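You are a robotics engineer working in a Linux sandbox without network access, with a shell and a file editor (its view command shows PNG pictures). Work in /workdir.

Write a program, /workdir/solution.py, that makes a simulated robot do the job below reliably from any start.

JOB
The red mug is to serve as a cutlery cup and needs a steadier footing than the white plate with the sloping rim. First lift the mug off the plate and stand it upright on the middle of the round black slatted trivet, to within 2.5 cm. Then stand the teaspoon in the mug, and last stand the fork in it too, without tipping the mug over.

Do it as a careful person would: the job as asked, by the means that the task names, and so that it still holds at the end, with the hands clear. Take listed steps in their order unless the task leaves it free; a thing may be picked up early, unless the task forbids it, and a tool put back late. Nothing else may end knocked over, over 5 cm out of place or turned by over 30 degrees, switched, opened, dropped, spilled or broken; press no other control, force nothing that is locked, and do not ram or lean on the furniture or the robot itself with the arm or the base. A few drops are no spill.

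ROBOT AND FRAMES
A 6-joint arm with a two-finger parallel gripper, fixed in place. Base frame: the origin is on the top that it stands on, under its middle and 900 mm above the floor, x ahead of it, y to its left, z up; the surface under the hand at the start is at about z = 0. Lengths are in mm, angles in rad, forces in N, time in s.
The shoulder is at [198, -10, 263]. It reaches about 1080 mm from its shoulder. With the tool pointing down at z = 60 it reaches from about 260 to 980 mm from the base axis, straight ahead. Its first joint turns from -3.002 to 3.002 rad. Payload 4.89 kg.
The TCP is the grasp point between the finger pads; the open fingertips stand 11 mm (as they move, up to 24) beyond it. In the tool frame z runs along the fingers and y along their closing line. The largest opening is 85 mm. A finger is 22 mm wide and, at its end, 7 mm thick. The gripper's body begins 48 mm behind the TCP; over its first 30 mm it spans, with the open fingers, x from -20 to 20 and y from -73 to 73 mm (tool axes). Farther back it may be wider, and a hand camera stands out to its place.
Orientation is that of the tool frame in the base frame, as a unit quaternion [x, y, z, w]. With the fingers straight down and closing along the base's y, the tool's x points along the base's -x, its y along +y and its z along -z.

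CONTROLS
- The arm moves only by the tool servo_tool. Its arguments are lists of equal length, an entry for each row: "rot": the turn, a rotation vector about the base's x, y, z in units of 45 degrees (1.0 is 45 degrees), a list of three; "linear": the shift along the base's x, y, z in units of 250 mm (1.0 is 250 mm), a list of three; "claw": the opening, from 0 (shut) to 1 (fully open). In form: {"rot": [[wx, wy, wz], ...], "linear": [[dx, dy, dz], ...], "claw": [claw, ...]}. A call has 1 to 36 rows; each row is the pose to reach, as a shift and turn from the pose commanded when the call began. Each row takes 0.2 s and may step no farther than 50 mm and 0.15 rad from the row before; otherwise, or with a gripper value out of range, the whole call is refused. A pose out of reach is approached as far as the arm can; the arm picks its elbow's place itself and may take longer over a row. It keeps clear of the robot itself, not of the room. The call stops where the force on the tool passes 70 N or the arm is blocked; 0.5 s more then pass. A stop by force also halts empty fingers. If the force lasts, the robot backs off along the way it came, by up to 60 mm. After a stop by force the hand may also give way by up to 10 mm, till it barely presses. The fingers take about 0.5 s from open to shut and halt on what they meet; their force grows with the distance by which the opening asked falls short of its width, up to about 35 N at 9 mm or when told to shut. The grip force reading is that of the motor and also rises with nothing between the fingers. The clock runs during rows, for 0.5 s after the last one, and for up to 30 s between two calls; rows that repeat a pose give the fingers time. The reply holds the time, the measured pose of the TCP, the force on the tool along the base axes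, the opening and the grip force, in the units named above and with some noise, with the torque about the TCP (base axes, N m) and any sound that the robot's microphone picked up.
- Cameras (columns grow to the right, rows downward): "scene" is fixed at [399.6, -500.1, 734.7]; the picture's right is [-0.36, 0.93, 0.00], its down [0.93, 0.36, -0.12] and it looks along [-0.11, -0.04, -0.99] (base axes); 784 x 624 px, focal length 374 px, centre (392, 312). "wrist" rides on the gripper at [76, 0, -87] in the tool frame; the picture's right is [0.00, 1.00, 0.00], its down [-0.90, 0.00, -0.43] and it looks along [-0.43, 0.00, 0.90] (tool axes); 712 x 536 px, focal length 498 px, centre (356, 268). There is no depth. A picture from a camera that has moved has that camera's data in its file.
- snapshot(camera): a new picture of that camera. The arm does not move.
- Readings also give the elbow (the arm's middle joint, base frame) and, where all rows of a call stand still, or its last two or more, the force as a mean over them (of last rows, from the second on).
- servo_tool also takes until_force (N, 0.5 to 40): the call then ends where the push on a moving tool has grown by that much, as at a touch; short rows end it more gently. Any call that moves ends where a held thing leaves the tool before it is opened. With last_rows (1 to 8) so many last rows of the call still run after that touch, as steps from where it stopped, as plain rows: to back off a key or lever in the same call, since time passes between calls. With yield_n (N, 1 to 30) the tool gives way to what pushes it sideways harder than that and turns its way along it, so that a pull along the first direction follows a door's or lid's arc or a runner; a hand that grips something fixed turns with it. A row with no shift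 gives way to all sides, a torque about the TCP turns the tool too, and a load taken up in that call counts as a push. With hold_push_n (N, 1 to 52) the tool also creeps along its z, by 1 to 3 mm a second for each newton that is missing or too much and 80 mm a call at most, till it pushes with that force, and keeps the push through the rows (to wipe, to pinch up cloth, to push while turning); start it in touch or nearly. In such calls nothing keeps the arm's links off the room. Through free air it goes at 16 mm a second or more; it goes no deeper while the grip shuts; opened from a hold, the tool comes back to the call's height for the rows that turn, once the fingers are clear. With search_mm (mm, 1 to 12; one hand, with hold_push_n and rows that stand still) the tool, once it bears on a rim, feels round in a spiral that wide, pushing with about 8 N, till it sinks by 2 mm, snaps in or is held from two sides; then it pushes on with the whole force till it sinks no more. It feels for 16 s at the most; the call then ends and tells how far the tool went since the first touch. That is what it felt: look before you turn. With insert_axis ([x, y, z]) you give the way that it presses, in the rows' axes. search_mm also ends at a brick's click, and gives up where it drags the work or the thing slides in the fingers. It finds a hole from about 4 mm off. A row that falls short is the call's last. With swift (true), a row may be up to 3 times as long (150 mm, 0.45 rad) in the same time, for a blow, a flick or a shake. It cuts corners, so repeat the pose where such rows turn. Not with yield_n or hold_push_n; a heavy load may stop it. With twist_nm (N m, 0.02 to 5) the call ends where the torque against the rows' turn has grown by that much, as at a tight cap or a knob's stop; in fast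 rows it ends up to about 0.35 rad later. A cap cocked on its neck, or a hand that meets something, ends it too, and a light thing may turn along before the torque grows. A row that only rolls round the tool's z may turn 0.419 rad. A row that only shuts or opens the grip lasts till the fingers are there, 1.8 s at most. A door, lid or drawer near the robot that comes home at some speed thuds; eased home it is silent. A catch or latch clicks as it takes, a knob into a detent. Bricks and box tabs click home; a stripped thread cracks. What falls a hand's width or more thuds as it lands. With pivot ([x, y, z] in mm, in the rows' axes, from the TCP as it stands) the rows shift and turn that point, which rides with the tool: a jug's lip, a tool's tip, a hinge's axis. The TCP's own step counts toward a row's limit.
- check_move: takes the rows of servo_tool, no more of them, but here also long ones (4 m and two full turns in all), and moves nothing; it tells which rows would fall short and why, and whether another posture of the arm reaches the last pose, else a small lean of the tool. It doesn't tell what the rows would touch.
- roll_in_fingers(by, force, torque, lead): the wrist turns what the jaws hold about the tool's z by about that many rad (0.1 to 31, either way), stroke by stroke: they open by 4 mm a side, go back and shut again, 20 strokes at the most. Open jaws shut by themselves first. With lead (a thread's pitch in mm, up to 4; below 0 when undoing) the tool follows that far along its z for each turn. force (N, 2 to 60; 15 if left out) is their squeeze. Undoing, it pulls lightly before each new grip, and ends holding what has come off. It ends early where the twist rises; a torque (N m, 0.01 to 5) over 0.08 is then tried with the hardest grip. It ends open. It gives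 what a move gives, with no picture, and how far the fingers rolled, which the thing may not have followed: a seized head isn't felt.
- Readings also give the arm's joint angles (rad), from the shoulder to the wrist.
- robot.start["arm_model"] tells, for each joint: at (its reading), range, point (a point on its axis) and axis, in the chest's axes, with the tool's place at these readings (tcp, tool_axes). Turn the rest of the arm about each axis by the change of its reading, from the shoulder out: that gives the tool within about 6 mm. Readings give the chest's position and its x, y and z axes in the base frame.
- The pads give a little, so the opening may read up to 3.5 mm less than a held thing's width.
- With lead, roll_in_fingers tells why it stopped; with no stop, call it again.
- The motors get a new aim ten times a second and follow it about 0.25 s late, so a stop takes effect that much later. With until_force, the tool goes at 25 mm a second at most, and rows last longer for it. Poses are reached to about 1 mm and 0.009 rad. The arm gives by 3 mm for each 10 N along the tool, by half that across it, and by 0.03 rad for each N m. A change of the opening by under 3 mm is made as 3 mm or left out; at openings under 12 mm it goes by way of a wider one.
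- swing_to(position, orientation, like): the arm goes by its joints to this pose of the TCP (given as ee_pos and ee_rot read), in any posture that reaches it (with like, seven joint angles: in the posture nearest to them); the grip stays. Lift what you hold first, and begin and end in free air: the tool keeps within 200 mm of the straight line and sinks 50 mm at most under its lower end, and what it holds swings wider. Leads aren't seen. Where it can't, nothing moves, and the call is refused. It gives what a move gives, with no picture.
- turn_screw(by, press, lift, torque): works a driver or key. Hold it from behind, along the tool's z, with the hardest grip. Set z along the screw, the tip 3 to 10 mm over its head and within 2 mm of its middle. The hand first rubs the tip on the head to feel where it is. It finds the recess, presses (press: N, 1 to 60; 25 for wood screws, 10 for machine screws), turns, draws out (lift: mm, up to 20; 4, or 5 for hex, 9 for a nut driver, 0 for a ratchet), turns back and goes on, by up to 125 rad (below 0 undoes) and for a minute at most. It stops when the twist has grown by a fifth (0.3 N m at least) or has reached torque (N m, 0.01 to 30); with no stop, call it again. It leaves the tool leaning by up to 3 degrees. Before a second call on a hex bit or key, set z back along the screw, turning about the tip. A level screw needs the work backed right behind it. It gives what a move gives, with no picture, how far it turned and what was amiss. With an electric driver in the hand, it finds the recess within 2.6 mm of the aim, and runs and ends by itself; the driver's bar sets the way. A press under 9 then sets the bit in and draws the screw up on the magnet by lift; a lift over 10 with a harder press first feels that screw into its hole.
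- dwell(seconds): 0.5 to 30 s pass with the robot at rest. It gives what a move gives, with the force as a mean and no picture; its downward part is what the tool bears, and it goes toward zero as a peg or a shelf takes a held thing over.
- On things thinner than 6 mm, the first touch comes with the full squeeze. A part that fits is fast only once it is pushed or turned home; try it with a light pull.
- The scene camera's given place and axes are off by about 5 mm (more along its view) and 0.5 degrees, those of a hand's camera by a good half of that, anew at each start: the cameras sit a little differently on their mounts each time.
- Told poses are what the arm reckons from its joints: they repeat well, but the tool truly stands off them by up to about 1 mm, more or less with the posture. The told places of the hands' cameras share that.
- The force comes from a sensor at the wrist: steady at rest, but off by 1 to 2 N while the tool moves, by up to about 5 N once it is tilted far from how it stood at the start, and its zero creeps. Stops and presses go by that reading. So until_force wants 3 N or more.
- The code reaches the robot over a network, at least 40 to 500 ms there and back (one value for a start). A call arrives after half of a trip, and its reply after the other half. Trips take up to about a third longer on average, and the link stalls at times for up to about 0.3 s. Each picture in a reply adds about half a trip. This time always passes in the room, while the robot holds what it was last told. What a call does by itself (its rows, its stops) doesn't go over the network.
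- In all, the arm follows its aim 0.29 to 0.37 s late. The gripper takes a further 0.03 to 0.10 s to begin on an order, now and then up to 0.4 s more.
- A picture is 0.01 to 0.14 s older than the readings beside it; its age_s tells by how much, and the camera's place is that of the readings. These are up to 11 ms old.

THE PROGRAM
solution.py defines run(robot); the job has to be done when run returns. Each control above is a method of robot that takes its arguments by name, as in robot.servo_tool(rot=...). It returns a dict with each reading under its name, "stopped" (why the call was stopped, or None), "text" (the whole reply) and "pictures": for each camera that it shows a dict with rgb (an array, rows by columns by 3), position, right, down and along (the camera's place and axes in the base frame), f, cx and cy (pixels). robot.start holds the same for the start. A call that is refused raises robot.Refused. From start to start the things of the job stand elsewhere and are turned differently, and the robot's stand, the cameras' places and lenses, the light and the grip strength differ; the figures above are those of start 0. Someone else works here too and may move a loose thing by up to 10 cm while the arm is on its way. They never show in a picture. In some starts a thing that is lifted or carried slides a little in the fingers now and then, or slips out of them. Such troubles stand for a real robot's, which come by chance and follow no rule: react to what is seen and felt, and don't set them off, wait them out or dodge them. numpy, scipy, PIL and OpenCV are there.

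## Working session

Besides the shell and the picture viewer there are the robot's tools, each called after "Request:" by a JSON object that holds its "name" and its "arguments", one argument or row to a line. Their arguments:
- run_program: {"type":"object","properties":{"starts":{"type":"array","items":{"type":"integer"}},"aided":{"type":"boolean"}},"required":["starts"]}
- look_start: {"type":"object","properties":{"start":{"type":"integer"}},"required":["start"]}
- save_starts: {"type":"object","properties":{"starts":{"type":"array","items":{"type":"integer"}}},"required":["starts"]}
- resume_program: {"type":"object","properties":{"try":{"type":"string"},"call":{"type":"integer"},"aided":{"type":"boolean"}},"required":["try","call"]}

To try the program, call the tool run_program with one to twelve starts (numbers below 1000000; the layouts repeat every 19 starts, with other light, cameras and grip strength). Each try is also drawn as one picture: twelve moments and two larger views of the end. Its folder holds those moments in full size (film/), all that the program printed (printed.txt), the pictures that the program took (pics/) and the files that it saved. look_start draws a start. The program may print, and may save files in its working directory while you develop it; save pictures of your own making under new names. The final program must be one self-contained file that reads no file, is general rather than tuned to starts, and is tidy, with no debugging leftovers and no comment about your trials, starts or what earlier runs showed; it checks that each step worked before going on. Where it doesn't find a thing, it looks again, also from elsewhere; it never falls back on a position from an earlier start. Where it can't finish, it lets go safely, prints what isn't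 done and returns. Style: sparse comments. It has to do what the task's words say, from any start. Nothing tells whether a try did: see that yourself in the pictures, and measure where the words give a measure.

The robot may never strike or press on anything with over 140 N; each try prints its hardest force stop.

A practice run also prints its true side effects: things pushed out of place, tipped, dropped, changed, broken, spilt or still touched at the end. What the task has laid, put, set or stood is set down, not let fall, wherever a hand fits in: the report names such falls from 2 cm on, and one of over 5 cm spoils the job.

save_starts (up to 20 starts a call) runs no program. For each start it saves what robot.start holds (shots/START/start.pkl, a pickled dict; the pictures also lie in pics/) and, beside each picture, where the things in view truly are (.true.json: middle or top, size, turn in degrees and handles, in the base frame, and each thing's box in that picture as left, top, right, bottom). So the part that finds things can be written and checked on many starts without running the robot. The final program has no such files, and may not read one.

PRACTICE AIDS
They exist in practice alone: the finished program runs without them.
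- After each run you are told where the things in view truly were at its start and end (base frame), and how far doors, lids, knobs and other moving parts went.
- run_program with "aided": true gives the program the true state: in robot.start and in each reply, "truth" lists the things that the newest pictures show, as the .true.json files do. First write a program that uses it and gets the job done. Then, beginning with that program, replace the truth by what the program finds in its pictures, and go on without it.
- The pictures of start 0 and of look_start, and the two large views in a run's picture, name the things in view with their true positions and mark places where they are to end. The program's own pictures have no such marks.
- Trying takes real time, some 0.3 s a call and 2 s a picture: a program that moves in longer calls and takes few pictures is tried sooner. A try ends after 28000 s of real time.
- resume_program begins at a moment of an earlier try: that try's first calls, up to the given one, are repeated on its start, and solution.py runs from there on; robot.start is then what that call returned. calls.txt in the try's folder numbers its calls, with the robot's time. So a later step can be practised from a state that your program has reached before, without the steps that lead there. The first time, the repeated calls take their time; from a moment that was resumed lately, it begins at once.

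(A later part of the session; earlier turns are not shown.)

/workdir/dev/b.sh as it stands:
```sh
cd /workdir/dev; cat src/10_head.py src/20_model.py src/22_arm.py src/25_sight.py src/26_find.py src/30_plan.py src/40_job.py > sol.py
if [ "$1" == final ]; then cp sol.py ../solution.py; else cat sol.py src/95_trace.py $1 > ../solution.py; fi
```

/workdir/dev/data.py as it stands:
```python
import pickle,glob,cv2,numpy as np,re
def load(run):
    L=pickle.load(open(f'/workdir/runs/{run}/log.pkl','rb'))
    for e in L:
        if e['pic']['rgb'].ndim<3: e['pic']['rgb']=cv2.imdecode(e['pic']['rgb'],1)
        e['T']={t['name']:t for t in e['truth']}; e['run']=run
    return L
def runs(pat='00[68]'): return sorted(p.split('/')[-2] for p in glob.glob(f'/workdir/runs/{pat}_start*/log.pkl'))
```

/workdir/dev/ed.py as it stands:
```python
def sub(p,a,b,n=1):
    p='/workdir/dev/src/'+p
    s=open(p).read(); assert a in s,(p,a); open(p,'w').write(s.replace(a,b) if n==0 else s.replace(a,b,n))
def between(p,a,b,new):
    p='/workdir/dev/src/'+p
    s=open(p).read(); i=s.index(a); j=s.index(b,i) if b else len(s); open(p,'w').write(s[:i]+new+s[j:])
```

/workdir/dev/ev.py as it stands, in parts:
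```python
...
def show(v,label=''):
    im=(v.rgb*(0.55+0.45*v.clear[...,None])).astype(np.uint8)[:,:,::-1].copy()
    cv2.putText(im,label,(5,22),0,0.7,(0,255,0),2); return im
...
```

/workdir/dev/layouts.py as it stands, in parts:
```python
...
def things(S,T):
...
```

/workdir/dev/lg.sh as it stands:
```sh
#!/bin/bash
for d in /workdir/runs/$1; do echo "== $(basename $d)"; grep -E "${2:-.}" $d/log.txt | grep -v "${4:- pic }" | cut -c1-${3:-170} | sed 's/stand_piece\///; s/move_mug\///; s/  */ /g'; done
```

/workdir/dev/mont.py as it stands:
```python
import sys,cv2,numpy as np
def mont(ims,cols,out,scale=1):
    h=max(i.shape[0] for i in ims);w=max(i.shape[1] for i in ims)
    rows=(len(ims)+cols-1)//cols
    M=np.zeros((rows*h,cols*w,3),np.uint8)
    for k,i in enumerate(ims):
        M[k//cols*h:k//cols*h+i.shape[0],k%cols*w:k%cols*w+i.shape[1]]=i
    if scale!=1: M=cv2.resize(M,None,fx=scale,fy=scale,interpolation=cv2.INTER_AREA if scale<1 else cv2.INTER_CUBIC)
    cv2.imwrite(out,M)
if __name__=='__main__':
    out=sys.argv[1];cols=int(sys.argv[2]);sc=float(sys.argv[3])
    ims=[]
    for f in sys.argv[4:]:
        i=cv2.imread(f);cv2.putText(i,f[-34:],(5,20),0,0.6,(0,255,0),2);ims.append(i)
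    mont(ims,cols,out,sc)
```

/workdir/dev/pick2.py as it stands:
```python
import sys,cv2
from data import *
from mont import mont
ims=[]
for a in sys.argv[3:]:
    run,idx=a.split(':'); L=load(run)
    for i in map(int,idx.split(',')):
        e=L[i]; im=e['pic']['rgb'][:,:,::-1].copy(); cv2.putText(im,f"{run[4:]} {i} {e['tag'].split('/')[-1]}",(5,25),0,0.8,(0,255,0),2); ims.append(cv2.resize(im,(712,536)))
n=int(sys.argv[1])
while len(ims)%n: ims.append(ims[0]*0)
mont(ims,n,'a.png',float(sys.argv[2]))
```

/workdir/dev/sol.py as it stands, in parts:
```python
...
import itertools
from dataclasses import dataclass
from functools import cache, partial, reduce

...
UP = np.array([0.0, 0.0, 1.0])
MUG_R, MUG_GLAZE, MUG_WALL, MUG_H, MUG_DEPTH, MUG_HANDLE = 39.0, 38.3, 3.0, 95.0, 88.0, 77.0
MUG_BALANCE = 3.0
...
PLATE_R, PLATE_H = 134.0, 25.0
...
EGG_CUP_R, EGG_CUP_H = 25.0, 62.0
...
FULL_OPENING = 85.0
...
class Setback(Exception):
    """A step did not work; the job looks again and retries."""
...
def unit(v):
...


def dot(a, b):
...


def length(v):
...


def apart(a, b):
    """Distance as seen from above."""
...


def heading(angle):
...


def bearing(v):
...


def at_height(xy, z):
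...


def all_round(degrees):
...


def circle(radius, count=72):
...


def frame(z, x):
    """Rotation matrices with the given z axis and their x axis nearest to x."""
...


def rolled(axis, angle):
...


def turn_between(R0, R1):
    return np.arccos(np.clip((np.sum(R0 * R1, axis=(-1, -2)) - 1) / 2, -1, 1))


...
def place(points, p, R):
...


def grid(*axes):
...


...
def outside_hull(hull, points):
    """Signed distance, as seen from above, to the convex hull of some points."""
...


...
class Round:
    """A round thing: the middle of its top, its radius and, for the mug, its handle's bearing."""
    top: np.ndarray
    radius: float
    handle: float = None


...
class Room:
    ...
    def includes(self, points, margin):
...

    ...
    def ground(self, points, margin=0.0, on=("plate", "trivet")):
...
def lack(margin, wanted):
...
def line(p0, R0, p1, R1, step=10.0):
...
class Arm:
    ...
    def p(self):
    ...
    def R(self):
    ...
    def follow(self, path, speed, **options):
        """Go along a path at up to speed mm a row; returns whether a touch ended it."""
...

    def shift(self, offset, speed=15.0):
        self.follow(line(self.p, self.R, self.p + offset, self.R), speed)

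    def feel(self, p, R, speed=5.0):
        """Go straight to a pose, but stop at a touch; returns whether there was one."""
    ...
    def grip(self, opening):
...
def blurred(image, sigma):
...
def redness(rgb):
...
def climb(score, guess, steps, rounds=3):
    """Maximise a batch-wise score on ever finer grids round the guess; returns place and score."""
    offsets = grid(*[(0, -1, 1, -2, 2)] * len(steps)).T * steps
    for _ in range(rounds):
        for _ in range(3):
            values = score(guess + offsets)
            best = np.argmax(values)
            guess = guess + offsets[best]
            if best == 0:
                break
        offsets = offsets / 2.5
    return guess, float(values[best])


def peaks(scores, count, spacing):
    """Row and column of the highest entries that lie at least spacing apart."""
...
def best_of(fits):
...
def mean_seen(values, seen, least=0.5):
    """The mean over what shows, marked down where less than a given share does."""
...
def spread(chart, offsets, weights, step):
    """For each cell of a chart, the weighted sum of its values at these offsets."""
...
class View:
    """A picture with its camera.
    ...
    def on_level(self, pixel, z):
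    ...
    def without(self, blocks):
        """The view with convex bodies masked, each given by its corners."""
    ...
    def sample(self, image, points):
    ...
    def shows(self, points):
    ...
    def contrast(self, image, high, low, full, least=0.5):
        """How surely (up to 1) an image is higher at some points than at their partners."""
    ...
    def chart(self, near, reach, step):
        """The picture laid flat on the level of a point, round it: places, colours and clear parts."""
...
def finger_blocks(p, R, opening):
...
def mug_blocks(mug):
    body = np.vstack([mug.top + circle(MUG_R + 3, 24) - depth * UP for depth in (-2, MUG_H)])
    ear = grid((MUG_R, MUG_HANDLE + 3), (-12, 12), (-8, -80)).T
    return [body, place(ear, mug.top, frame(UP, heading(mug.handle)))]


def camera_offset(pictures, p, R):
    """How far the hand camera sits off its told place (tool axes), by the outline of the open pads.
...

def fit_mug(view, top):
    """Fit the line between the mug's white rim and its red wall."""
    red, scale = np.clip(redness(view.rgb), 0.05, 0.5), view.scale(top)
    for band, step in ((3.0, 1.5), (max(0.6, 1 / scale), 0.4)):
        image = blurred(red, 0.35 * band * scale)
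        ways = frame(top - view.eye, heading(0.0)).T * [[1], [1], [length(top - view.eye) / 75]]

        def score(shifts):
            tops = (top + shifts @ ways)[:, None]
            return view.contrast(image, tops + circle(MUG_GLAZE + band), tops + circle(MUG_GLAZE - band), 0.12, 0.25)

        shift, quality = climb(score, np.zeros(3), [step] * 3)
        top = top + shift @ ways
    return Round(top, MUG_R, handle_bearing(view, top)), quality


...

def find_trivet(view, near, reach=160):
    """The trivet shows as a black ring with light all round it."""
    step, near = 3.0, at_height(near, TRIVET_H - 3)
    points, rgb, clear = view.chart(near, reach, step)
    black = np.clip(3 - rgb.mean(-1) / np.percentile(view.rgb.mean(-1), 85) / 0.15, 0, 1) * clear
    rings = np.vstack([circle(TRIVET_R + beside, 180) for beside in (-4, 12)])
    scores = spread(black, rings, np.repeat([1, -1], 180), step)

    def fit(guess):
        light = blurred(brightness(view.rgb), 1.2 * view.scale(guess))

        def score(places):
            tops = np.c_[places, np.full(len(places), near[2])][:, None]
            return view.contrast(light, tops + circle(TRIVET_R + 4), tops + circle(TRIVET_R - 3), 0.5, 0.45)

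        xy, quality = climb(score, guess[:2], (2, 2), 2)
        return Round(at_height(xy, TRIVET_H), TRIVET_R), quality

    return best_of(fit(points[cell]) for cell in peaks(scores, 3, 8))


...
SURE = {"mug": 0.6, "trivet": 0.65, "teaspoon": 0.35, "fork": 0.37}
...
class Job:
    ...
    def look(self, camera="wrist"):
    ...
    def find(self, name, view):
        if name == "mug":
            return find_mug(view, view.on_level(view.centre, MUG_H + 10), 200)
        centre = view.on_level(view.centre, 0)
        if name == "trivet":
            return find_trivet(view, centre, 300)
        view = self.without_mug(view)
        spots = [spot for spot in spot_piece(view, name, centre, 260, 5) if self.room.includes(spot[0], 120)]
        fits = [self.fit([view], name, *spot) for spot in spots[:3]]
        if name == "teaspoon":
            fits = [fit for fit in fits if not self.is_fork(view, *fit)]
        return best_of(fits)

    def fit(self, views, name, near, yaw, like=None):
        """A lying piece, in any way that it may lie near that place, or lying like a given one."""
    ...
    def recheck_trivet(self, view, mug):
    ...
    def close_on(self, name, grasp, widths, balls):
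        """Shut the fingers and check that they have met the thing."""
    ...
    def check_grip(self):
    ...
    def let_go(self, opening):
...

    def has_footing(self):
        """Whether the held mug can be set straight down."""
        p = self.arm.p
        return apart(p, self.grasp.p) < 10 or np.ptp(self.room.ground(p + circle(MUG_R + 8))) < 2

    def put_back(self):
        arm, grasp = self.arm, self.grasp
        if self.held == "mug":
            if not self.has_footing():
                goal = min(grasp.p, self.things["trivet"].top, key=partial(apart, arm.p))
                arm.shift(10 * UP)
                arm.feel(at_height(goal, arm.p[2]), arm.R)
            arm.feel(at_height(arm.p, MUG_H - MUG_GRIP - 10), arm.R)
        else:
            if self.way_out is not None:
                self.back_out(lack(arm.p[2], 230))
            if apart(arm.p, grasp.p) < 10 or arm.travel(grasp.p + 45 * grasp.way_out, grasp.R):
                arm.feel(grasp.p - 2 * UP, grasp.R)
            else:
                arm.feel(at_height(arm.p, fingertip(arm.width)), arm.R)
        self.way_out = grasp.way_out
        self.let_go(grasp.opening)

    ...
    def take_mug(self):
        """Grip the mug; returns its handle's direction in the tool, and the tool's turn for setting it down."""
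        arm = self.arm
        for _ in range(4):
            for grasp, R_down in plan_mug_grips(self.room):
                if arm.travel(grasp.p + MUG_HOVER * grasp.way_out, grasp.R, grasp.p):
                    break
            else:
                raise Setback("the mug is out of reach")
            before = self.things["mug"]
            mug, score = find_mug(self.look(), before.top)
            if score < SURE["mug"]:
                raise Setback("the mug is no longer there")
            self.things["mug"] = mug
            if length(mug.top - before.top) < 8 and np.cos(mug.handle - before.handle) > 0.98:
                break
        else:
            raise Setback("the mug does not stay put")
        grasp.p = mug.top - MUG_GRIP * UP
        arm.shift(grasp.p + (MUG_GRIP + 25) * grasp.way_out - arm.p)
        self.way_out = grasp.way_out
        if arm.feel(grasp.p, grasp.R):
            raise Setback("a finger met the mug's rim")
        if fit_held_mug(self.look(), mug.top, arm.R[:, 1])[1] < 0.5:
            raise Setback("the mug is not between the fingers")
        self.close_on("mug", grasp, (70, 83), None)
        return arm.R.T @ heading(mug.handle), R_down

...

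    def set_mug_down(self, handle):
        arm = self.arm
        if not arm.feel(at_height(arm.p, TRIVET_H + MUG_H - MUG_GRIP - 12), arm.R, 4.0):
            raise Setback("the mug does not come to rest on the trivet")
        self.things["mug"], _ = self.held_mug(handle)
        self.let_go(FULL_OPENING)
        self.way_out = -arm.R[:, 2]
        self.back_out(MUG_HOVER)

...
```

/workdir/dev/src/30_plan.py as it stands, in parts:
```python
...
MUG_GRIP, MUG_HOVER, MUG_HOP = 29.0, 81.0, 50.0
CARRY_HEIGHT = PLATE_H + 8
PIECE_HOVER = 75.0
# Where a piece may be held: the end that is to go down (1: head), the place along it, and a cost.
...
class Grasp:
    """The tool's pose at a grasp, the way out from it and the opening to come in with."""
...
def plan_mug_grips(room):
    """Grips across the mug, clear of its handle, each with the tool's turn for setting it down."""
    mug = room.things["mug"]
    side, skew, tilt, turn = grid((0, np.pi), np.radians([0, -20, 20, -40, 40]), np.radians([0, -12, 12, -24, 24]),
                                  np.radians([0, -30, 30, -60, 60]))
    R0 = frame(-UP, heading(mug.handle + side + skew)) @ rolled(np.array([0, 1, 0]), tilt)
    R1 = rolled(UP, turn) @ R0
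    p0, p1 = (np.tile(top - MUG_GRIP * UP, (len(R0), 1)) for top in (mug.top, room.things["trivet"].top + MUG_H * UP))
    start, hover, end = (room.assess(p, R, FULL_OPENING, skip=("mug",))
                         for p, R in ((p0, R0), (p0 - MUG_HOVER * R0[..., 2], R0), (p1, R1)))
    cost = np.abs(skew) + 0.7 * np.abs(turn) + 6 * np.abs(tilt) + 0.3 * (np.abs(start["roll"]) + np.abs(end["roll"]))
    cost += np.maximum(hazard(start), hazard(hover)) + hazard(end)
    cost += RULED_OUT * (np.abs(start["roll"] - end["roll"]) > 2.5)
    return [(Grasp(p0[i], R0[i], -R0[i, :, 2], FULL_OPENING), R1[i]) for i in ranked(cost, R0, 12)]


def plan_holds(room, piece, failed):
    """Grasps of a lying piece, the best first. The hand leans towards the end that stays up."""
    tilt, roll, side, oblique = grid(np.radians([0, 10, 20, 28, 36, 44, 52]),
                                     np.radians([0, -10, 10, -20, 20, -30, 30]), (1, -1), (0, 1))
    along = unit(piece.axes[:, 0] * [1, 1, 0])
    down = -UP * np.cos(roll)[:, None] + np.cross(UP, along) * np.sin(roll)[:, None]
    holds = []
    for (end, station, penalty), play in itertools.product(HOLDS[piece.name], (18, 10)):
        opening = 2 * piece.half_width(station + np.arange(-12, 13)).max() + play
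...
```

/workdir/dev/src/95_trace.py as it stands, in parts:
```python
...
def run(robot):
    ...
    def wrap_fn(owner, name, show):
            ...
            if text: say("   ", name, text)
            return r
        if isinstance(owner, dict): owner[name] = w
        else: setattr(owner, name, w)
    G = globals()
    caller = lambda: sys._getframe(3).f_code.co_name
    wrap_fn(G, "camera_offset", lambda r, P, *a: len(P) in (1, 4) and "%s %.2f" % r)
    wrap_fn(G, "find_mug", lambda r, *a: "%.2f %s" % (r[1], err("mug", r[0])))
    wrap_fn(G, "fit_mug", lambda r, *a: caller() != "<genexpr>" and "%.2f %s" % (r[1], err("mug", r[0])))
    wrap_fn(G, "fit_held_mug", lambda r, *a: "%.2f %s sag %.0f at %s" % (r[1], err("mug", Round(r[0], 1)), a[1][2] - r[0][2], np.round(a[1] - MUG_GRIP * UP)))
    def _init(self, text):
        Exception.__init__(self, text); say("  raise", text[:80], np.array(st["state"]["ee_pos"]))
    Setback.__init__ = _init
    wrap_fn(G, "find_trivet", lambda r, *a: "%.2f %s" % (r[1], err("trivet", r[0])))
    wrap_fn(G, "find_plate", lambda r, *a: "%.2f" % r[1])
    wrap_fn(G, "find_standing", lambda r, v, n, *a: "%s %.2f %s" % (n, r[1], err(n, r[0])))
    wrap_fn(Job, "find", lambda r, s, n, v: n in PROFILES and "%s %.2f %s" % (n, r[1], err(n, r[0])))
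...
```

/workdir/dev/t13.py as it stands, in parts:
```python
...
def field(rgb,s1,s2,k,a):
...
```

View /workdir/runs/025_start55/film.png

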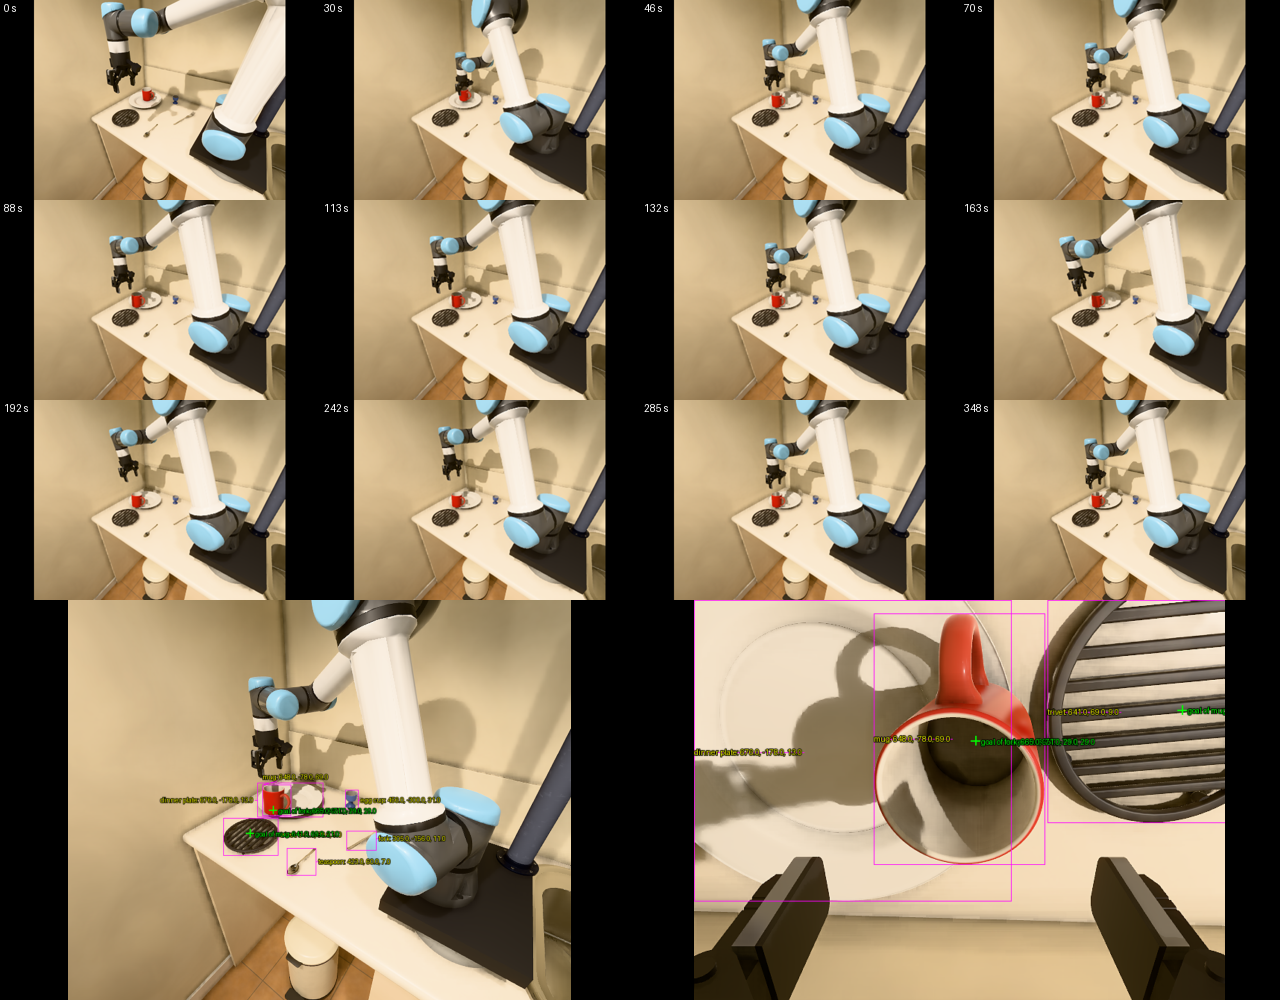

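```bash
cd /workdir/dev && ./lg.sh '023*' 'fit_held_mug.*sag ([5-9]|[1-9][0-9])|STOP|##|close_on|let_go|raise' 150; python pick2.py 3 0.6 025_start55:5,6,7,8,10,11
```

```text
== 023_start12
 17 fit_held_mug 0.75 err [ 4.4 -0.6 -5.1] tilt 0 sag 5 at [ 551. -231. 68.]
 19 close_on mug w 78.7 off [ 0.6 -0.7 1.5] tau 0
 21 fit_held_mug 0.71 err [ 3.7 0.1 -6.4] tilt 0 sag 8 at [ 551. -230. 93.]
 26 fit_held_mug 0.72 err [ 3.4 -0. -4.1] tilt 0 sag 7 at [ 577. -192. 104.]
 29 fit_held_mug 0.71 err [ 3.8 -0. -6.1] tilt 0 sag 8 at [ 602. -153. 103.]
 32 fit_held_mug 0.72 err [ 3.2 -0.1 -4.7] tilt 0 sag 8 at [ 628. -114. 103.]
 36 fit_held_mug 0.72 err [ 3. 0.3 -4.8] tilt 0 sag 8 at [654. -76. 104.]
 39 fit_held_mug 0.72 err [ 3.1 -1.2 -4.6] tilt 0 sag 8 at [680. -37. 104.]
 42 fit_held_mug 0.71 err [ 2.9 -0.4 -5.1] tilt 0 sag 8 at [706. 3. 104.]
 46 fit_held_mug 0.72 err [ 3.3 -0.4 -5.2] tilt 0 sag 8 at [732. 41. 104.]
 49 fit_held_mug 0.72 err [ 3.6 -0.4 -4.8] tilt 0 sag 8 at [758. 80. 104.]
 52 STOP stopped in row 7: the force on the tool changed by as much a [] at [758.9 79.5 83.3] w 76.8 F [-0.2, 0.2, -1.8]
 52 fit_held_mug 0.72 err [ 3.6 0.5 -5.5] tilt 0 sag 8 at [759. 80. 83.]
 54 let_go at [758.9 79.5 83.3] tau 0
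 56 ## Done: the mug stands 6 mm from the trivet's middle, with the teaspoon and the fork in it.
== 023_start29
 21 close_on mug w 79.2 off [ 0.1 -0.2 1.7] tau 0
 33 fit_held_mug 0.85 err [-2. -0.3 -4.2] tilt 2 sag 11 at [ 516. -106. 100.]
 38 fit_held_mug 0.85 err [-1.1 -0.5 -4.3] tilt 2 sag 11 at [516. -56. 105.]
 41 fit_held_mug 0.85 err [-1.6 -0.1 -4.9] tilt 2 sag 12 at [516. -7. 106.]
 44 fit_held_mug 0.85 err [-0.5 0.3 -5.3] tilt 2 sag 12 at [516. 42. 106.]
 46 STOP stopped in row 6: the force on the tool changed by as much a [] at [516.3 42.2 90. ] w 77.2 F [0.2, -0.1, -1.8]
 46 fit_held_mug 0.85 err [-1.9 0.2 -4.5] tilt 2 sag 12 at [516. 42. 90.]
 48 let_go at [516.3 42.1 89.9] tau 0
 50 ## Done: the mug stands 11 mm from the trivet's middle, with the teaspoon and the fork in it.
== 023_start32
 21 close_on mug w 79.1 off [ 0.2 -0.1 0.8] tau 0
 23 fit_held_mug 0.67 err [ 4.8 -1.3 -7. ] tilt 0 sag 9 at [ 566. -256. 94.]
 28 fit_held_mug 0.68 err [ 3.6 -1.2 -6.2] tilt 0 sag 8 at [ 590. -214. 104.]
 31 fit_held_mug 0.67 err [ 4.7 -1.7 -6.8] tilt 0 sag 9 at [ 613. -173. 104.]
 34 fit_held_mug 0.68 err [ 3.8 -1.5 -5.3] tilt 0 sag 8 at [ 637. -130. 104.]
 37 fit_held_mug 0.68 err [ 3.8 -1.6 -5.3] tilt 0 sag 8 at [661. -89. 104.]
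 44 fit_held_mug 0.82 err [ 3.2 -0.5 -10.4] tilt 2 sag 19 at [709. -6. 105.]
 48 fit_held_mug 0.81 err [ 1. -0.2 -7.8] tilt 2 sag 17 at [734. 37. 114.]
 51 STOP stopped in row 8: the force on the tool changed by as much a [] at [735.1 36.8 91.1] w 77.3 F [0.4, 0.7, -1.3]
 51 fit_held_mug 0.81 err [ 1.6 -0.2 -7.7] tilt 2 sag 17 at [735. 37. 91.]
 53 let_go at [735. 36.8 91. ] tau 0
 55 ## Done: the mug stands 4 mm from the trivet's middle, with the teaspoon and the fork in it.
== 023_start34
 23 close_on mug w 79.6 off [0.3 0.1 0.9] tau 0
 25 fit_held_mug 0.76 err [ 3.6 -0.6 -6.8] tilt 0 sag 8 at [ 564. -250. 94.]
 30 fit_held_mug 0.76 err [ 3.5 -0.2 -6.7] tilt 0 sag 8 at [ 557. -206. 104.]
 33 fit_held_mug 0.76 err [ 3.5 -1.1 -6.5] tilt 0 sag 8 at [ 550. -162. 104.]
 37 fit_held_mug 0.76 err [ 3.4 0. -7.3] tilt 0 sag 8 at [ 542. -118. 103.]
 40 fit_held_mug 0.75 err [ 4.9 -0.6 -8.3] tilt 0 sag 10 at [535. -74. 104.]
 43 fit_held_mug 0.76 err [ 3.7 -0.4 -6.9] tilt 0 sag 9 at [527. -30. 103.]
 47 fit_held_mug 0.75 err [ 4. 0.1 -8.5] tilt 0 sag 10 at [520. 14. 104.]
 50 fit_held_mug 0.75 err [ 4.8 -0.3 -7.7] tilt 1 sag 9 at [512. 57. 104.]
 53 STOP stopped in row 8: the force on the tool changed by as much a [] at [512.3 56.6 82.3] w 77.3 F [0.0, 0.0, -2.7]
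 53 fit_held_mug 0.76 err [ 3.8 -0.3 -7.2] tilt 1 sag 8 at [512. 57. 82.]
 55 let_go at [512.2 56.6 82.3] tau 0
 58 ## Done: the mug stands 10 mm from the trivet's middle, with the teaspoon and the fork in it.
== 023_start36
 20 close_on mug w 78.4 off [0.8 0.1 1.3] tau 0
 22 fit_held_mug 0.73 err [ 3.7 -0.5 -3.7] tilt 0 sag 6 at [ 678. -208. 94.]
 27 fit_held_mug 0.71 err [ 4.2 -0.7 -5.2] tilt 0 sag 8 at [ 672. -163. 102.]
 30 fit_held_mug 0.72 err [ 3.7 -1.4 -3.8] tilt 0 sag 6 at [ 666. -117. 101.]
 34 fit_held_mug 0.72 err [ 4.2 -0.2 -4.3] tilt 0 sag 7 at [660. -71. 102.]
 37 fit_held_mug 0.73 err [ 3.6 -1.1 -4.7] tilt 0 sag 7 at [654. -26. 101.]
 40 fit_held_mug 0.72 err [ 4.6 -1.2 -5.1] tilt 0 sag 8 at [648. 19. 102.]
 44 fit_held_mug 0.83 err [ 1.6 -0.4 -7.1] tilt 2 sag 14 at [641. 67. 102.]
 46 STOP stopped in row 5: the force on the tool changed by as much a [] at [641.4 66.6 89.7] w 77.2 F [-0.3, 0.2, -2.2]
 46 fit_held_mug 0.83 err [ 1.6 -0.4 -7. ] tilt 2 sag 14 at [641. 67. 90.]
 48 let_go at [641.4 66.6 89.6] tau 0
 50 ## Done: the mug stands 2 mm from the trivet's middle, with the teaspoon and the fork in it.
== 023_start9
 22 close_on mug w 78.0 off [-0. 0.1 1.4] tau 0
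 24 fit_held_mug 0.73 err [ 4.5 -0.6 -7.5] tilt 0 sag 9 at [ 548. -144. 94.]
 30 STOP stopped in row 9: the force on the tool changed by as much a [] at [ 564.7 -101.3 105.2] w 77.5 F [-0.1, -0.2, -2.4]
 30 fit_held_mug 0.54 err [ 0.2 -0.3 -1.6] tilt 0 sag 38 at [ 565. -101. 105.]
 32 STOP stopped in row 5: the held thing left the tool; the commande [] at [ 564.9 -101.3 131.9] w 66.0 F [-0.2, 0.2, -0.2]
 32 raise stopped in row 5: the held thing left the tool [ 564.9 -101.3 131.9]
 32 ## Setback: stopped in row 5: the held thing left the tool.
 53 fit_held_mug 0.81 err [ 3.3 -1.2 -5.4] tilt 0 sag 5 at [564. -97. 67.]
 55 close_on mug w 79.5 off [ 0.3 -0.1 0.3] tau 0
 57 fit_held_mug 0.73 err [ 4.2 -0.4 -8. ] tilt 0 sag 10 at [564. -97. 94.]
 63 fit_held_mug 0.73 err [ 2.4 -1.3 -3.6] tilt 0 sag 6 at [581. -56. 105.]
 66 fit_held_mug 0.74 err [ 4.1 -0.8 -7.1] tilt 0 sag 9 at [598. -16. 105.]
 70 fit_held_mug 0.74 err [ 3.7 -0.5 -6.7] tilt 0 sag 9 at [614. 26. 106.]
 73 fit_held_mug 0.74 err [ 3.8 -0.5 -7.3] tilt 0 sag 9 at [631. 66. 105.]
 77 fit_held_mug 0.74 err [ 4.6 -0.5 -7.2] tilt 0 sag 9 at [648. 108. 105.]
 80 fit_held_mug 0.73 err [ 3. -0.3 -7.8] tilt 0 sag 9 at [663. 149. 105.]
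 84 STOP stopped in row 8: the force on the tool changed by as much a [] at [663.4 148.6 82.1] w 76.8 F [0.3, 0.4, -2.2]
 84 fit_held_mug 0.73 err [ 2.1 -1.4 -5.2] tilt 0 sag 6 at [663. 149. 82.]
 86 let_go at [663.4 148.6 82.1] tau 0
 89 ## Done: the mug stands 9 mm from the trivet's middle, with the teaspoon and the fork in it.
```

View /workdir/dev/a.png

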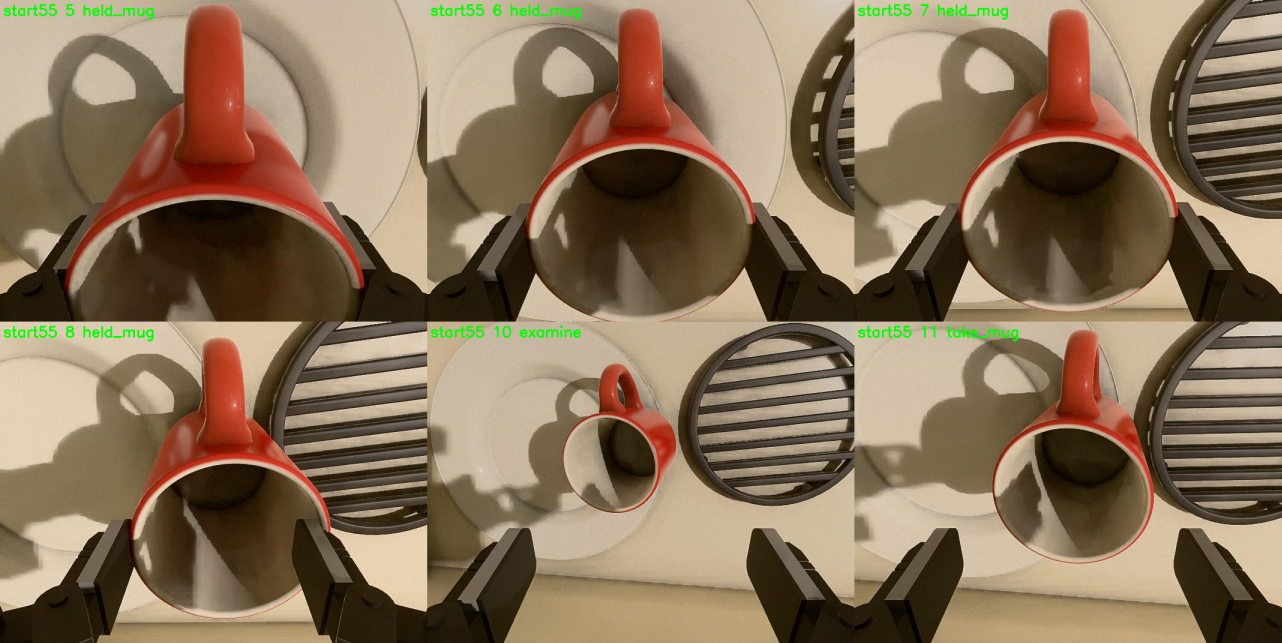

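```bash
cd /workdir/dev && cp -r src src_v2 && cat > e1.py <<'E'
from ed import *
sub('10_head.py','from dataclasses import dataclass\n','from dataclasses import dataclass, field\n')
sub('10_head.py','''    """A round thing: the middle of its top, its radius and, for the mug, its handle's bearing."""
    top: np.ndarray
    radius: float
    handle: float = None
''','''    """A round thing: the middle of its top, its radius and, for the mug, its handle's bearing and its lean."""
    top: np.ndarray
    radius: float
    handle: float = None
    lean: np.ndarray = field(default_factory=lambda: np.eye(3))
''')
sub('10_head.py','''def turn_between(''','''def leaning(axis):
    """The shortest turns from the upright to these axes."""
    axis = unit(axis)
    return rolled(unit(np.cross(UP, axis)), np.arccos(axis[..., 2].clip(-1, 1)))


def turn_between(''')
sub('25_sight.py','''    offsets = grid(*[(0, -1, 1, -2, 2)] * len(steps)).T * steps
''','''    offsets = grid(*[(0, -1, 1, -2, 2) if step else [0] for step in steps]).T * steps
''')
between('26_find.py','def fit_mug(','def find_trivet(','''def fit_mug(view, top, axis=UP, give=0.0):
    """Fit the line between the mug's white rim and its red wall; with give, its axis is fitted too."""
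    red, scale = np.clip(redness(view.rgb), 0.05, 0.5), view.scale(top)
    for band, step in ((3.0, 1.5), (max(0.6, 1 / scale), 0.4)):
        image = blurred(red, 0.35 * band * scale)
        ways = frame(top - view.eye, heading(0.0)).T * [[1], [1], [length(top - view.eye) / 75]]

        def pose(shifts):
            return top + shifts[..., :3] @ ways, leaning(axis + shifts[..., 3:] @ leaning(axis).T[:2])

        def score(shifts):
            rings = (place(circle(MUG_GLAZE + beside), *pose(shifts)) for beside in (band, -band))
            return view.contrast(image, *rings, 0.12, 0.25)

        shift, quality = climb(score, np.zeros(5), step * np.array([1, 1, 1, give, give]))
        top, lean = pose(shift)
        axis = lean[:, 2]
    return Round(top, MUG_R, handle_bearing(view, top, lean), lean), quality


def wall_redness(view, mug):
    """How surely (from -1 to 1) the mug's wall is red where it should show."""
    ways = np.tile(circle(1, 36), (5, 1))
    points = place(MUG_R * ways - np.repeat(np.linspace(15, 85, 5), 36)[:, None] * UP, mug.top, mug.lean)
    facing = dot(ways @ mug.lean.T, unit(view.eye - points)) > 0.08
    return mean_seen(np.sign(view.sample(redness(view.rgb), points) - 0.3), facing * view.shows(points), 0.1)


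def fit_held_mug(view, top, axes):
    """The top of the mug between fingers that close along its y; it may have slid along the pads."""
    shifts = grid(np.arange(-12, 12.1, 0.75), np.arange(-2, 2.1), np.arange(-46, 3.1, 0.75)).T[:, None]
    red = blurred(np.clip(redness(view.rgb), 0.05, 0.5), 2.0)
    eye = (view.eye - top) @ axes - shifts
    near = heading(bearing(eye) + np.linspace(-1.1, 1.1, 20))
    sides = heading(bearing(eye) + np.arccos(MUG_R / length(eye[..., :2]).clip(MUG_R)) * np.repeat([1, -1], 8))
    axis = shifts - np.tile(np.linspace(10, 60, 8), 2)[:, None] * UP
    rim = (place(shifts + (MUG_GLAZE + beside) * near, top, axes) for beside in (0.8, -0.8))
    wall = (place(axis + (MUG_R + beside) * sides, top, axes) for beside in (-1.5, 1.5))
    scores = 0.6 * view.contrast(red, *rim, 0.12) + 0.4 * view.contrast(red, *wall, 0.3, 0.3)
    scores -= 0.002 * length(shifts[:, 0])
    return top + axes @ shifts[np.argmax(scores), 0], scores.max()


def handle_bearing(view, top, lean):
    ways = all_round(2)
    out, side = heading(ways)[:, None], heading(ways + np.pi / 2)[:, None]
    arch = out * np.array([50, 57, 63, 68, 71])[:, None] - UP * np.array([15, 17, 21, 28, 38])[:, None]
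    red = np.clip(redness(view.rgb), 0.25, 0.45)
    score = sum(view.contrast(red, *(place(arch + off * sign * side, top, lean) for off in (3, 12)), 0.2, 1)
                for sign in (1, -1))
    return ways[np.argmax(ndimage.gaussian_filter1d(score, 1.5, mode="wrap"))]


def find_mug(view, near, reach=160):
    step = 1.5
    points, rgb, clear = view.chart(near, reach, step)
    red = cv2.dilate(np.clip(redness(rgb), 0.1, 0.35) - 0.1, np.ones((3, 3))) * clear
    rings = np.vstack([circle(MUG_R + beside, 120) for beside in (1, -1, -7, -12)])
    scores = spread(red, rings, np.repeat([1, 1, -1, -1], 120), step)
    return best_of(fit_mug(view, points[cell]) for cell in peaks(scores, 3, 8))


def find_leaning_mug(view, near, reach=160):
    """The mug where it may stand on a slope or an edge. Two leans give the same rim; its wall tells them apart."""
    upright, score = find_mug(view, near, reach)
    if not 0.15 < score < 0.9:
        return upright, score
    fits = [fit_mug(view, upright.top, UP + slope, 0.04) for slope in circle(0.3, 4)]
    fits = [fit for fit in fits if fit[1] > score + 0.08 and fit[0].lean[2, 2] > 0.8] + [(upright, score)]
    return max(fits, key=lambda fit: fit[1] + 0.2 * wall_redness(view, fit[0]))


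''')
sub('25_sight.py','''    body = np.vstack([mug.top + circle(MUG_R + 3, 24) - depth * UP for depth in (-2, MUG_H)])
    ear = grid((MUG_R, MUG_HANDLE + 3), (-12, 12), (-8, -80)).T
    return [body, place(ear, mug.top, frame(UP, heading(mug.handle)))]''','''    body = np.vstack([circle(MUG_R + 3, 24) - depth * UP for depth in (-2, MUG_H)])
    ear = grid((MUG_R, MUG_HANDLE + 3), (-12, 12), (-8, -80)).T
    return [place(block, mug.top, mug.lean @ rolled(UP, mug.handle)) for block in (body, ear)]''')
sub('30_plan.py','''    R0 = frame(-UP, heading(mug.handle + side + skew)) @ rolled(np.array([0, 1, 0]), tilt)
    R1 = rolled(UP, turn) @ R0
    p0, p1 = (np.tile(top - MUG_GRIP * UP, (len(R0), 1)) for top in (mug.top, room.things["trivet"].top + MUG_H * UP))
''','''    R = frame(-UP, heading(mug.handle + side + skew)) @ rolled(np.array([0, 1, 0]), tilt)
    R0, R1 = mug.lean @ R, rolled(UP, turn) @ R
    p0 = np.tile(mug.top - MUG_GRIP * mug.lean[:, 2], (len(R), 1))
    p1 = np.tile(room.things["trivet"].top + (MUG_H - MUG_GRIP) * UP, (len(R), 1))
''')
sub('30_plan.py','''def plan_holds(''','''def plan_footing(room, p):
    """The nearest place where a mug held at p would stand level, with no climb and little drop on the way."""
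    spots = p + grid(*[np.arange(-160, 161, 5)] * 2, [0]).T
    feet = room.ground(spots[:, None] + circle(MUG_R + 6, 24))
    rise = feet.max(-1) - room.ground(p + circle(MUG_R - 6)).max()
    unfit = (np.ptp(feet, axis=-1) > 2) | ~room.includes(spots, -MUG_R)
    return spots[np.argmin(apart(spots, p) + np.maximum(30 * rise, -6 * rise) + 1000 * unfit)]


def plan_holds(''')
sub('22_arm.py','''    def shift(self, offset, speed=15.0):
        self.follow(line(self.p, self.R, self.p + offset, self.R), speed)''','''    def shift(self, offset, speed=15.0, R=None):
        self.follow(line(self.p, self.R, self.p + offset, self.R if R is None else R), speed)''')
sub('40_job.py','''            return find_mug(view, view.on_level(view.centre, MUG_H + 10), 200)''','''            return find_leaning_mug(view, view.on_level(view.centre, MUG_H + 10), 200)''')
between('40_job.py','    def has_footing(','''            arm.feel(at_height(arm.p, MUG_H - MUG_GRIP - 10), arm.R)''','''    def put_back(self):
        arm, grasp = self.arm, self.grasp
        if self.held == "mug":
            footing = plan_footing(self.room, arm.p)
            for _ in range(3):
                if apart(arm.p, footing) > 3:
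                    arm.feel(footing, arm.R)
''')
sub('40_job.py','''        self.way_out = grasp.way_out
        self.let_go(grasp.opening)''','''        self.way_out = -arm.R[:, 2] if self.held == "mug" else grasp.way_out
        self.let_go(grasp.opening)''')
between('40_job.py','''            mug, score = find_mug(self.look(), before.top)''','''    def set_mug_down(''','''            mug, score = find_leaning_mug(self.look(), before.top)
            if score < SURE["mug"]:
                raise Setback("the mug is no longer there")
            self.things["mug"] = mug
            turn = mug.lean @ before.lean.T
            if length(mug.top - before.top) < 8 and np.cos(mug.handle - before.handle) > 0.98 and turn[2, 2] > 0.99:
                break
        else:
            raise Setback("the mug does not stay put")
        grasp = Grasp(mug.top - MUG_GRIP * mug.lean[:, 2], turn @ grasp.R, turn @ grasp.way_out, FULL_OPENING)
        arm.shift(grasp.p + (MUG_GRIP + 25) * grasp.way_out - arm.p, R=grasp.R)
        self.way_out = grasp.way_out
        if arm.feel(grasp.p, grasp.R):
            raise Setback("a finger met the mug's rim")
        if self.fit_between_fingers(self.look(), mug.lean[:, 2])[1] < 0.5:
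            raise Setback("the mug is not between the fingers")
        self.close_on("mug", grasp, (70, 83), None)
        upright = mug.lean.T @ arm.R
        arm.shift(lack(arm.p[2] + MUG_GRIP - MUG_H, self.carry_height()) * UP, 10, upright)
        return upright.T @ heading(mug.handle), R_down

    def carry_height(self):
        cup, way = self.things.get("egg cup"), np.array([self.arm.p, self.things["trivet"].top])
        return 8 + (EGG_CUP_H if cup and outside_hull(way, cup.top) < cup.radius + MUG_HANDLE else PLATE_H)

    def fit_between_fingers(self, view, axis):
        return fit_held_mug(view, self.arm.p + MUG_GRIP * axis, frame(axis, np.cross(self.arm.R[:, 1], axis)))

    def held_mug(self, handle):
        """Measure the mug in the fingers in a new picture; returns it, and whether the trivet shows."""
        view = self.look()
        self.check_grip()
        top, score = self.fit_between_fingers(view, UP)
        if score < 0.4:
            raise Setback("the mug sits askew in the fingers")
        mug = Round(top, MUG_R, bearing(self.arm.R @ handle))
        return mug, self.recheck_trivet(view, mug)

    def carry_mug(self, handle, R, inboard):
        """Go in short, guarded hops, so low that a mug that slips lands while still between the pads."""
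        arm, touched = self.arm, False
        seat = inboard - MUG_BALANCE * R @ handle
        for _ in range(25):
            mug, trivet_shows = self.held_mug(handle)
            way = (self.things["trivet"].top + seat - mug.top) * [1, 1, 0]
            if length(way) < 5:
                break
            if mug.top[2] < arm.p[2] + MUG_GRIP - 14:
                raise Setback("the mug has slid in the fingers")
            rise = lack(mug.top[2] - MUG_H, self.carry_height())
            if rise > 5 or touched:
                arm.shift(max(rise, 7) * UP, 10)
                touched = False
                continue
            share = 1 / np.ceil(length(way) / MUG_HOP)
            turn = share * Rotation.from_matrix(R @ arm.R.T).as_rotvec()
            touched = arm.feel(arm.p + share * way, Rotation.from_rotvec(turn).as_matrix() @ arm.R)
        if not trivet_shows or length(way) >= 5:
            raise Setback("the mug does not get to the middle of the trivet")

''')
sub('30_plan.py','CARRY_HEIGHT = PLATE_H + 8\n','')
sub('95_trace.py','''    wrap_fn(G, "fit_mug", lambda r, *a: caller() != "<genexpr>" and''','''    wrap_fn(G, "find_leaning_mug", lambda r, *a: r[0] and r[0].lean[2, 2] < 1 and "%.2f top %s lean %.1f axis %s" % (r[1], r[0].top, np.degrees(np.arccos(r[0].lean[2, 2])), 100 * r[0].lean[:2, 2]))
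    wrap_fn(G, "fit_mug", lambda r, *a: caller() == "w" and''')
E
python e1.py && ./b.sh && awk 'length>120' sol.py; cat > t39.py <<'E'
import sol as S, numpy as np, time, sys
from data import *
np.set_printoptions(precision=1,suppress=True)
def view(e,off):
    v=S.View(e['pic']); v.eye+=e['R']@off
    return v.without(S.finger_blocks(e['p'],e['R'],e['width']))
for run in sys.argv[1:]:
  L=load(run); off=S.camera_offset([L[0]['pic']],L[0]['p'],L[0]['R'])[0]
  n=0
  for i,e in enumerate(L):
    if e['cam']=='wrist' and 'mug' in e['T'] and (e['tag'].endswith('take_mug') or 'examine' in e['tag']) and e['width']>84 and e['p'][2]>120 and n<10:
        n+=1
        v=view(e,off); t=time.time()
        m,s=S.find_leaning_mug(v,v.on_level(v.centre,105),200)
        if m: print(run,i,e['tag'][-10:],'%.2f'%s,m.top,'lean %.1f'%np.degrees(np.arccos(m.lean[2,2])),100*m.lean[:2,2],'h %.0f'%np.degrees(m.handle),'wall %.2f'%S.wall_redness(v,m),'true',e['T']['mug']['tilt'],'%.1fs'%(time.time()-t))
E
python t39.py 025_start55
```

```text
025_start55 0 te/examine 0.13 [643.4 166.2 142.5] lean 0.0 [0. 0.] h 0 wall -1.00 true 0 0.1s
025_start55 1 te/examine 0.98 [ 676.3 -205.3   99.1] lean 0.0 [0. 0.] h 180 wall 0.00 true 0 0.1s
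025_start55 2 g/take_mug 0.94 [ 678.7 -208.3  101.3] lean 0.0 [0. 0.] h 180 wall -0.14 true 0 0.1s
025_start55 9 te/examine 0.14 [578.3 -12.7 127.1] lean 0.0 [0. 0.] h 318 wall 0.00 true 8 0.1s
025_start55 10 te/examine 0.94 [668.5 -83.5 115.4] lean 6.6 [  3.2 -11. ] h 186 wall 0.43 true 8 3.4s
025_start55 11 g/take_mug 0.94 [668.  -83.3 116.7] lean 8.4 [  2.3 -14.5] h 184 wall 0.32 true 8 2.9s
025_start55 12 te/examine 0.99 [665.9 -81.7 125.9] lean 0.0 [0. 0.] h 104 wall 0.82 true 8 0.1s
025_start55 13 te/examine 0.96 [668.  -82.2 115.3] lean 7.9 [ -2.3 -13.6] h 184 wall 0.00 true 8 2.9s
025_start55 14 g/take_mug 0.93 [668.  -83.4 116.9] lean 8.5 [  2.8 -14.5] h 184 wall 0.38 true 8 2.8s
025_start55 15 te/examine 0.16 [579.9 -16.7 118. ] lean 0.0 [0. 0.] h 318 wall 0.00 true 8 2.9s
```

```bash
cd /workdir/dev && cat > dropmug.py <<'E'


Job.stand_piece = lambda self, name: self.stood.append(name)
PATIENCE = 9
_carry = Job.carry_mug
_left = [2]


def _dropping(self, handle, R, inboard):
    if _left[0]:
        _left[0] -= 1
        import os
        rng = np.random.default_rng(int.from_bytes(os.urandom(4), "big"))
        arm, plate, trivet = self.arm, self.things["plate"], self.things["trivet"]
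        if _left[0]:
            way = unit((trivet.top - plate.top) * [1, 1, 0]); r = rng.uniform(55, 160)
            goal = plate.top + way * r
        else:
            way = unit((plate.top - trivet.top) * [1, 1, 0]); r = rng.uniform(70, 125)
            goal = trivet.top + way * r
        arm.shift(at_height(goal, arm.p[2]) - arm.p)
        print("HARNESS drop at r %.0f" % r)
        arm.grip(FULL_OPENING)
        self.hints["mug"] = at_height(arm.p, 105); self.held = None
        raise Setback("dropped by the harness")
    return _carry(self, handle, R, inboard)


Job.carry_mug = _dropping
E
./b.sh dropmug.py
```

```text
(no output)
```

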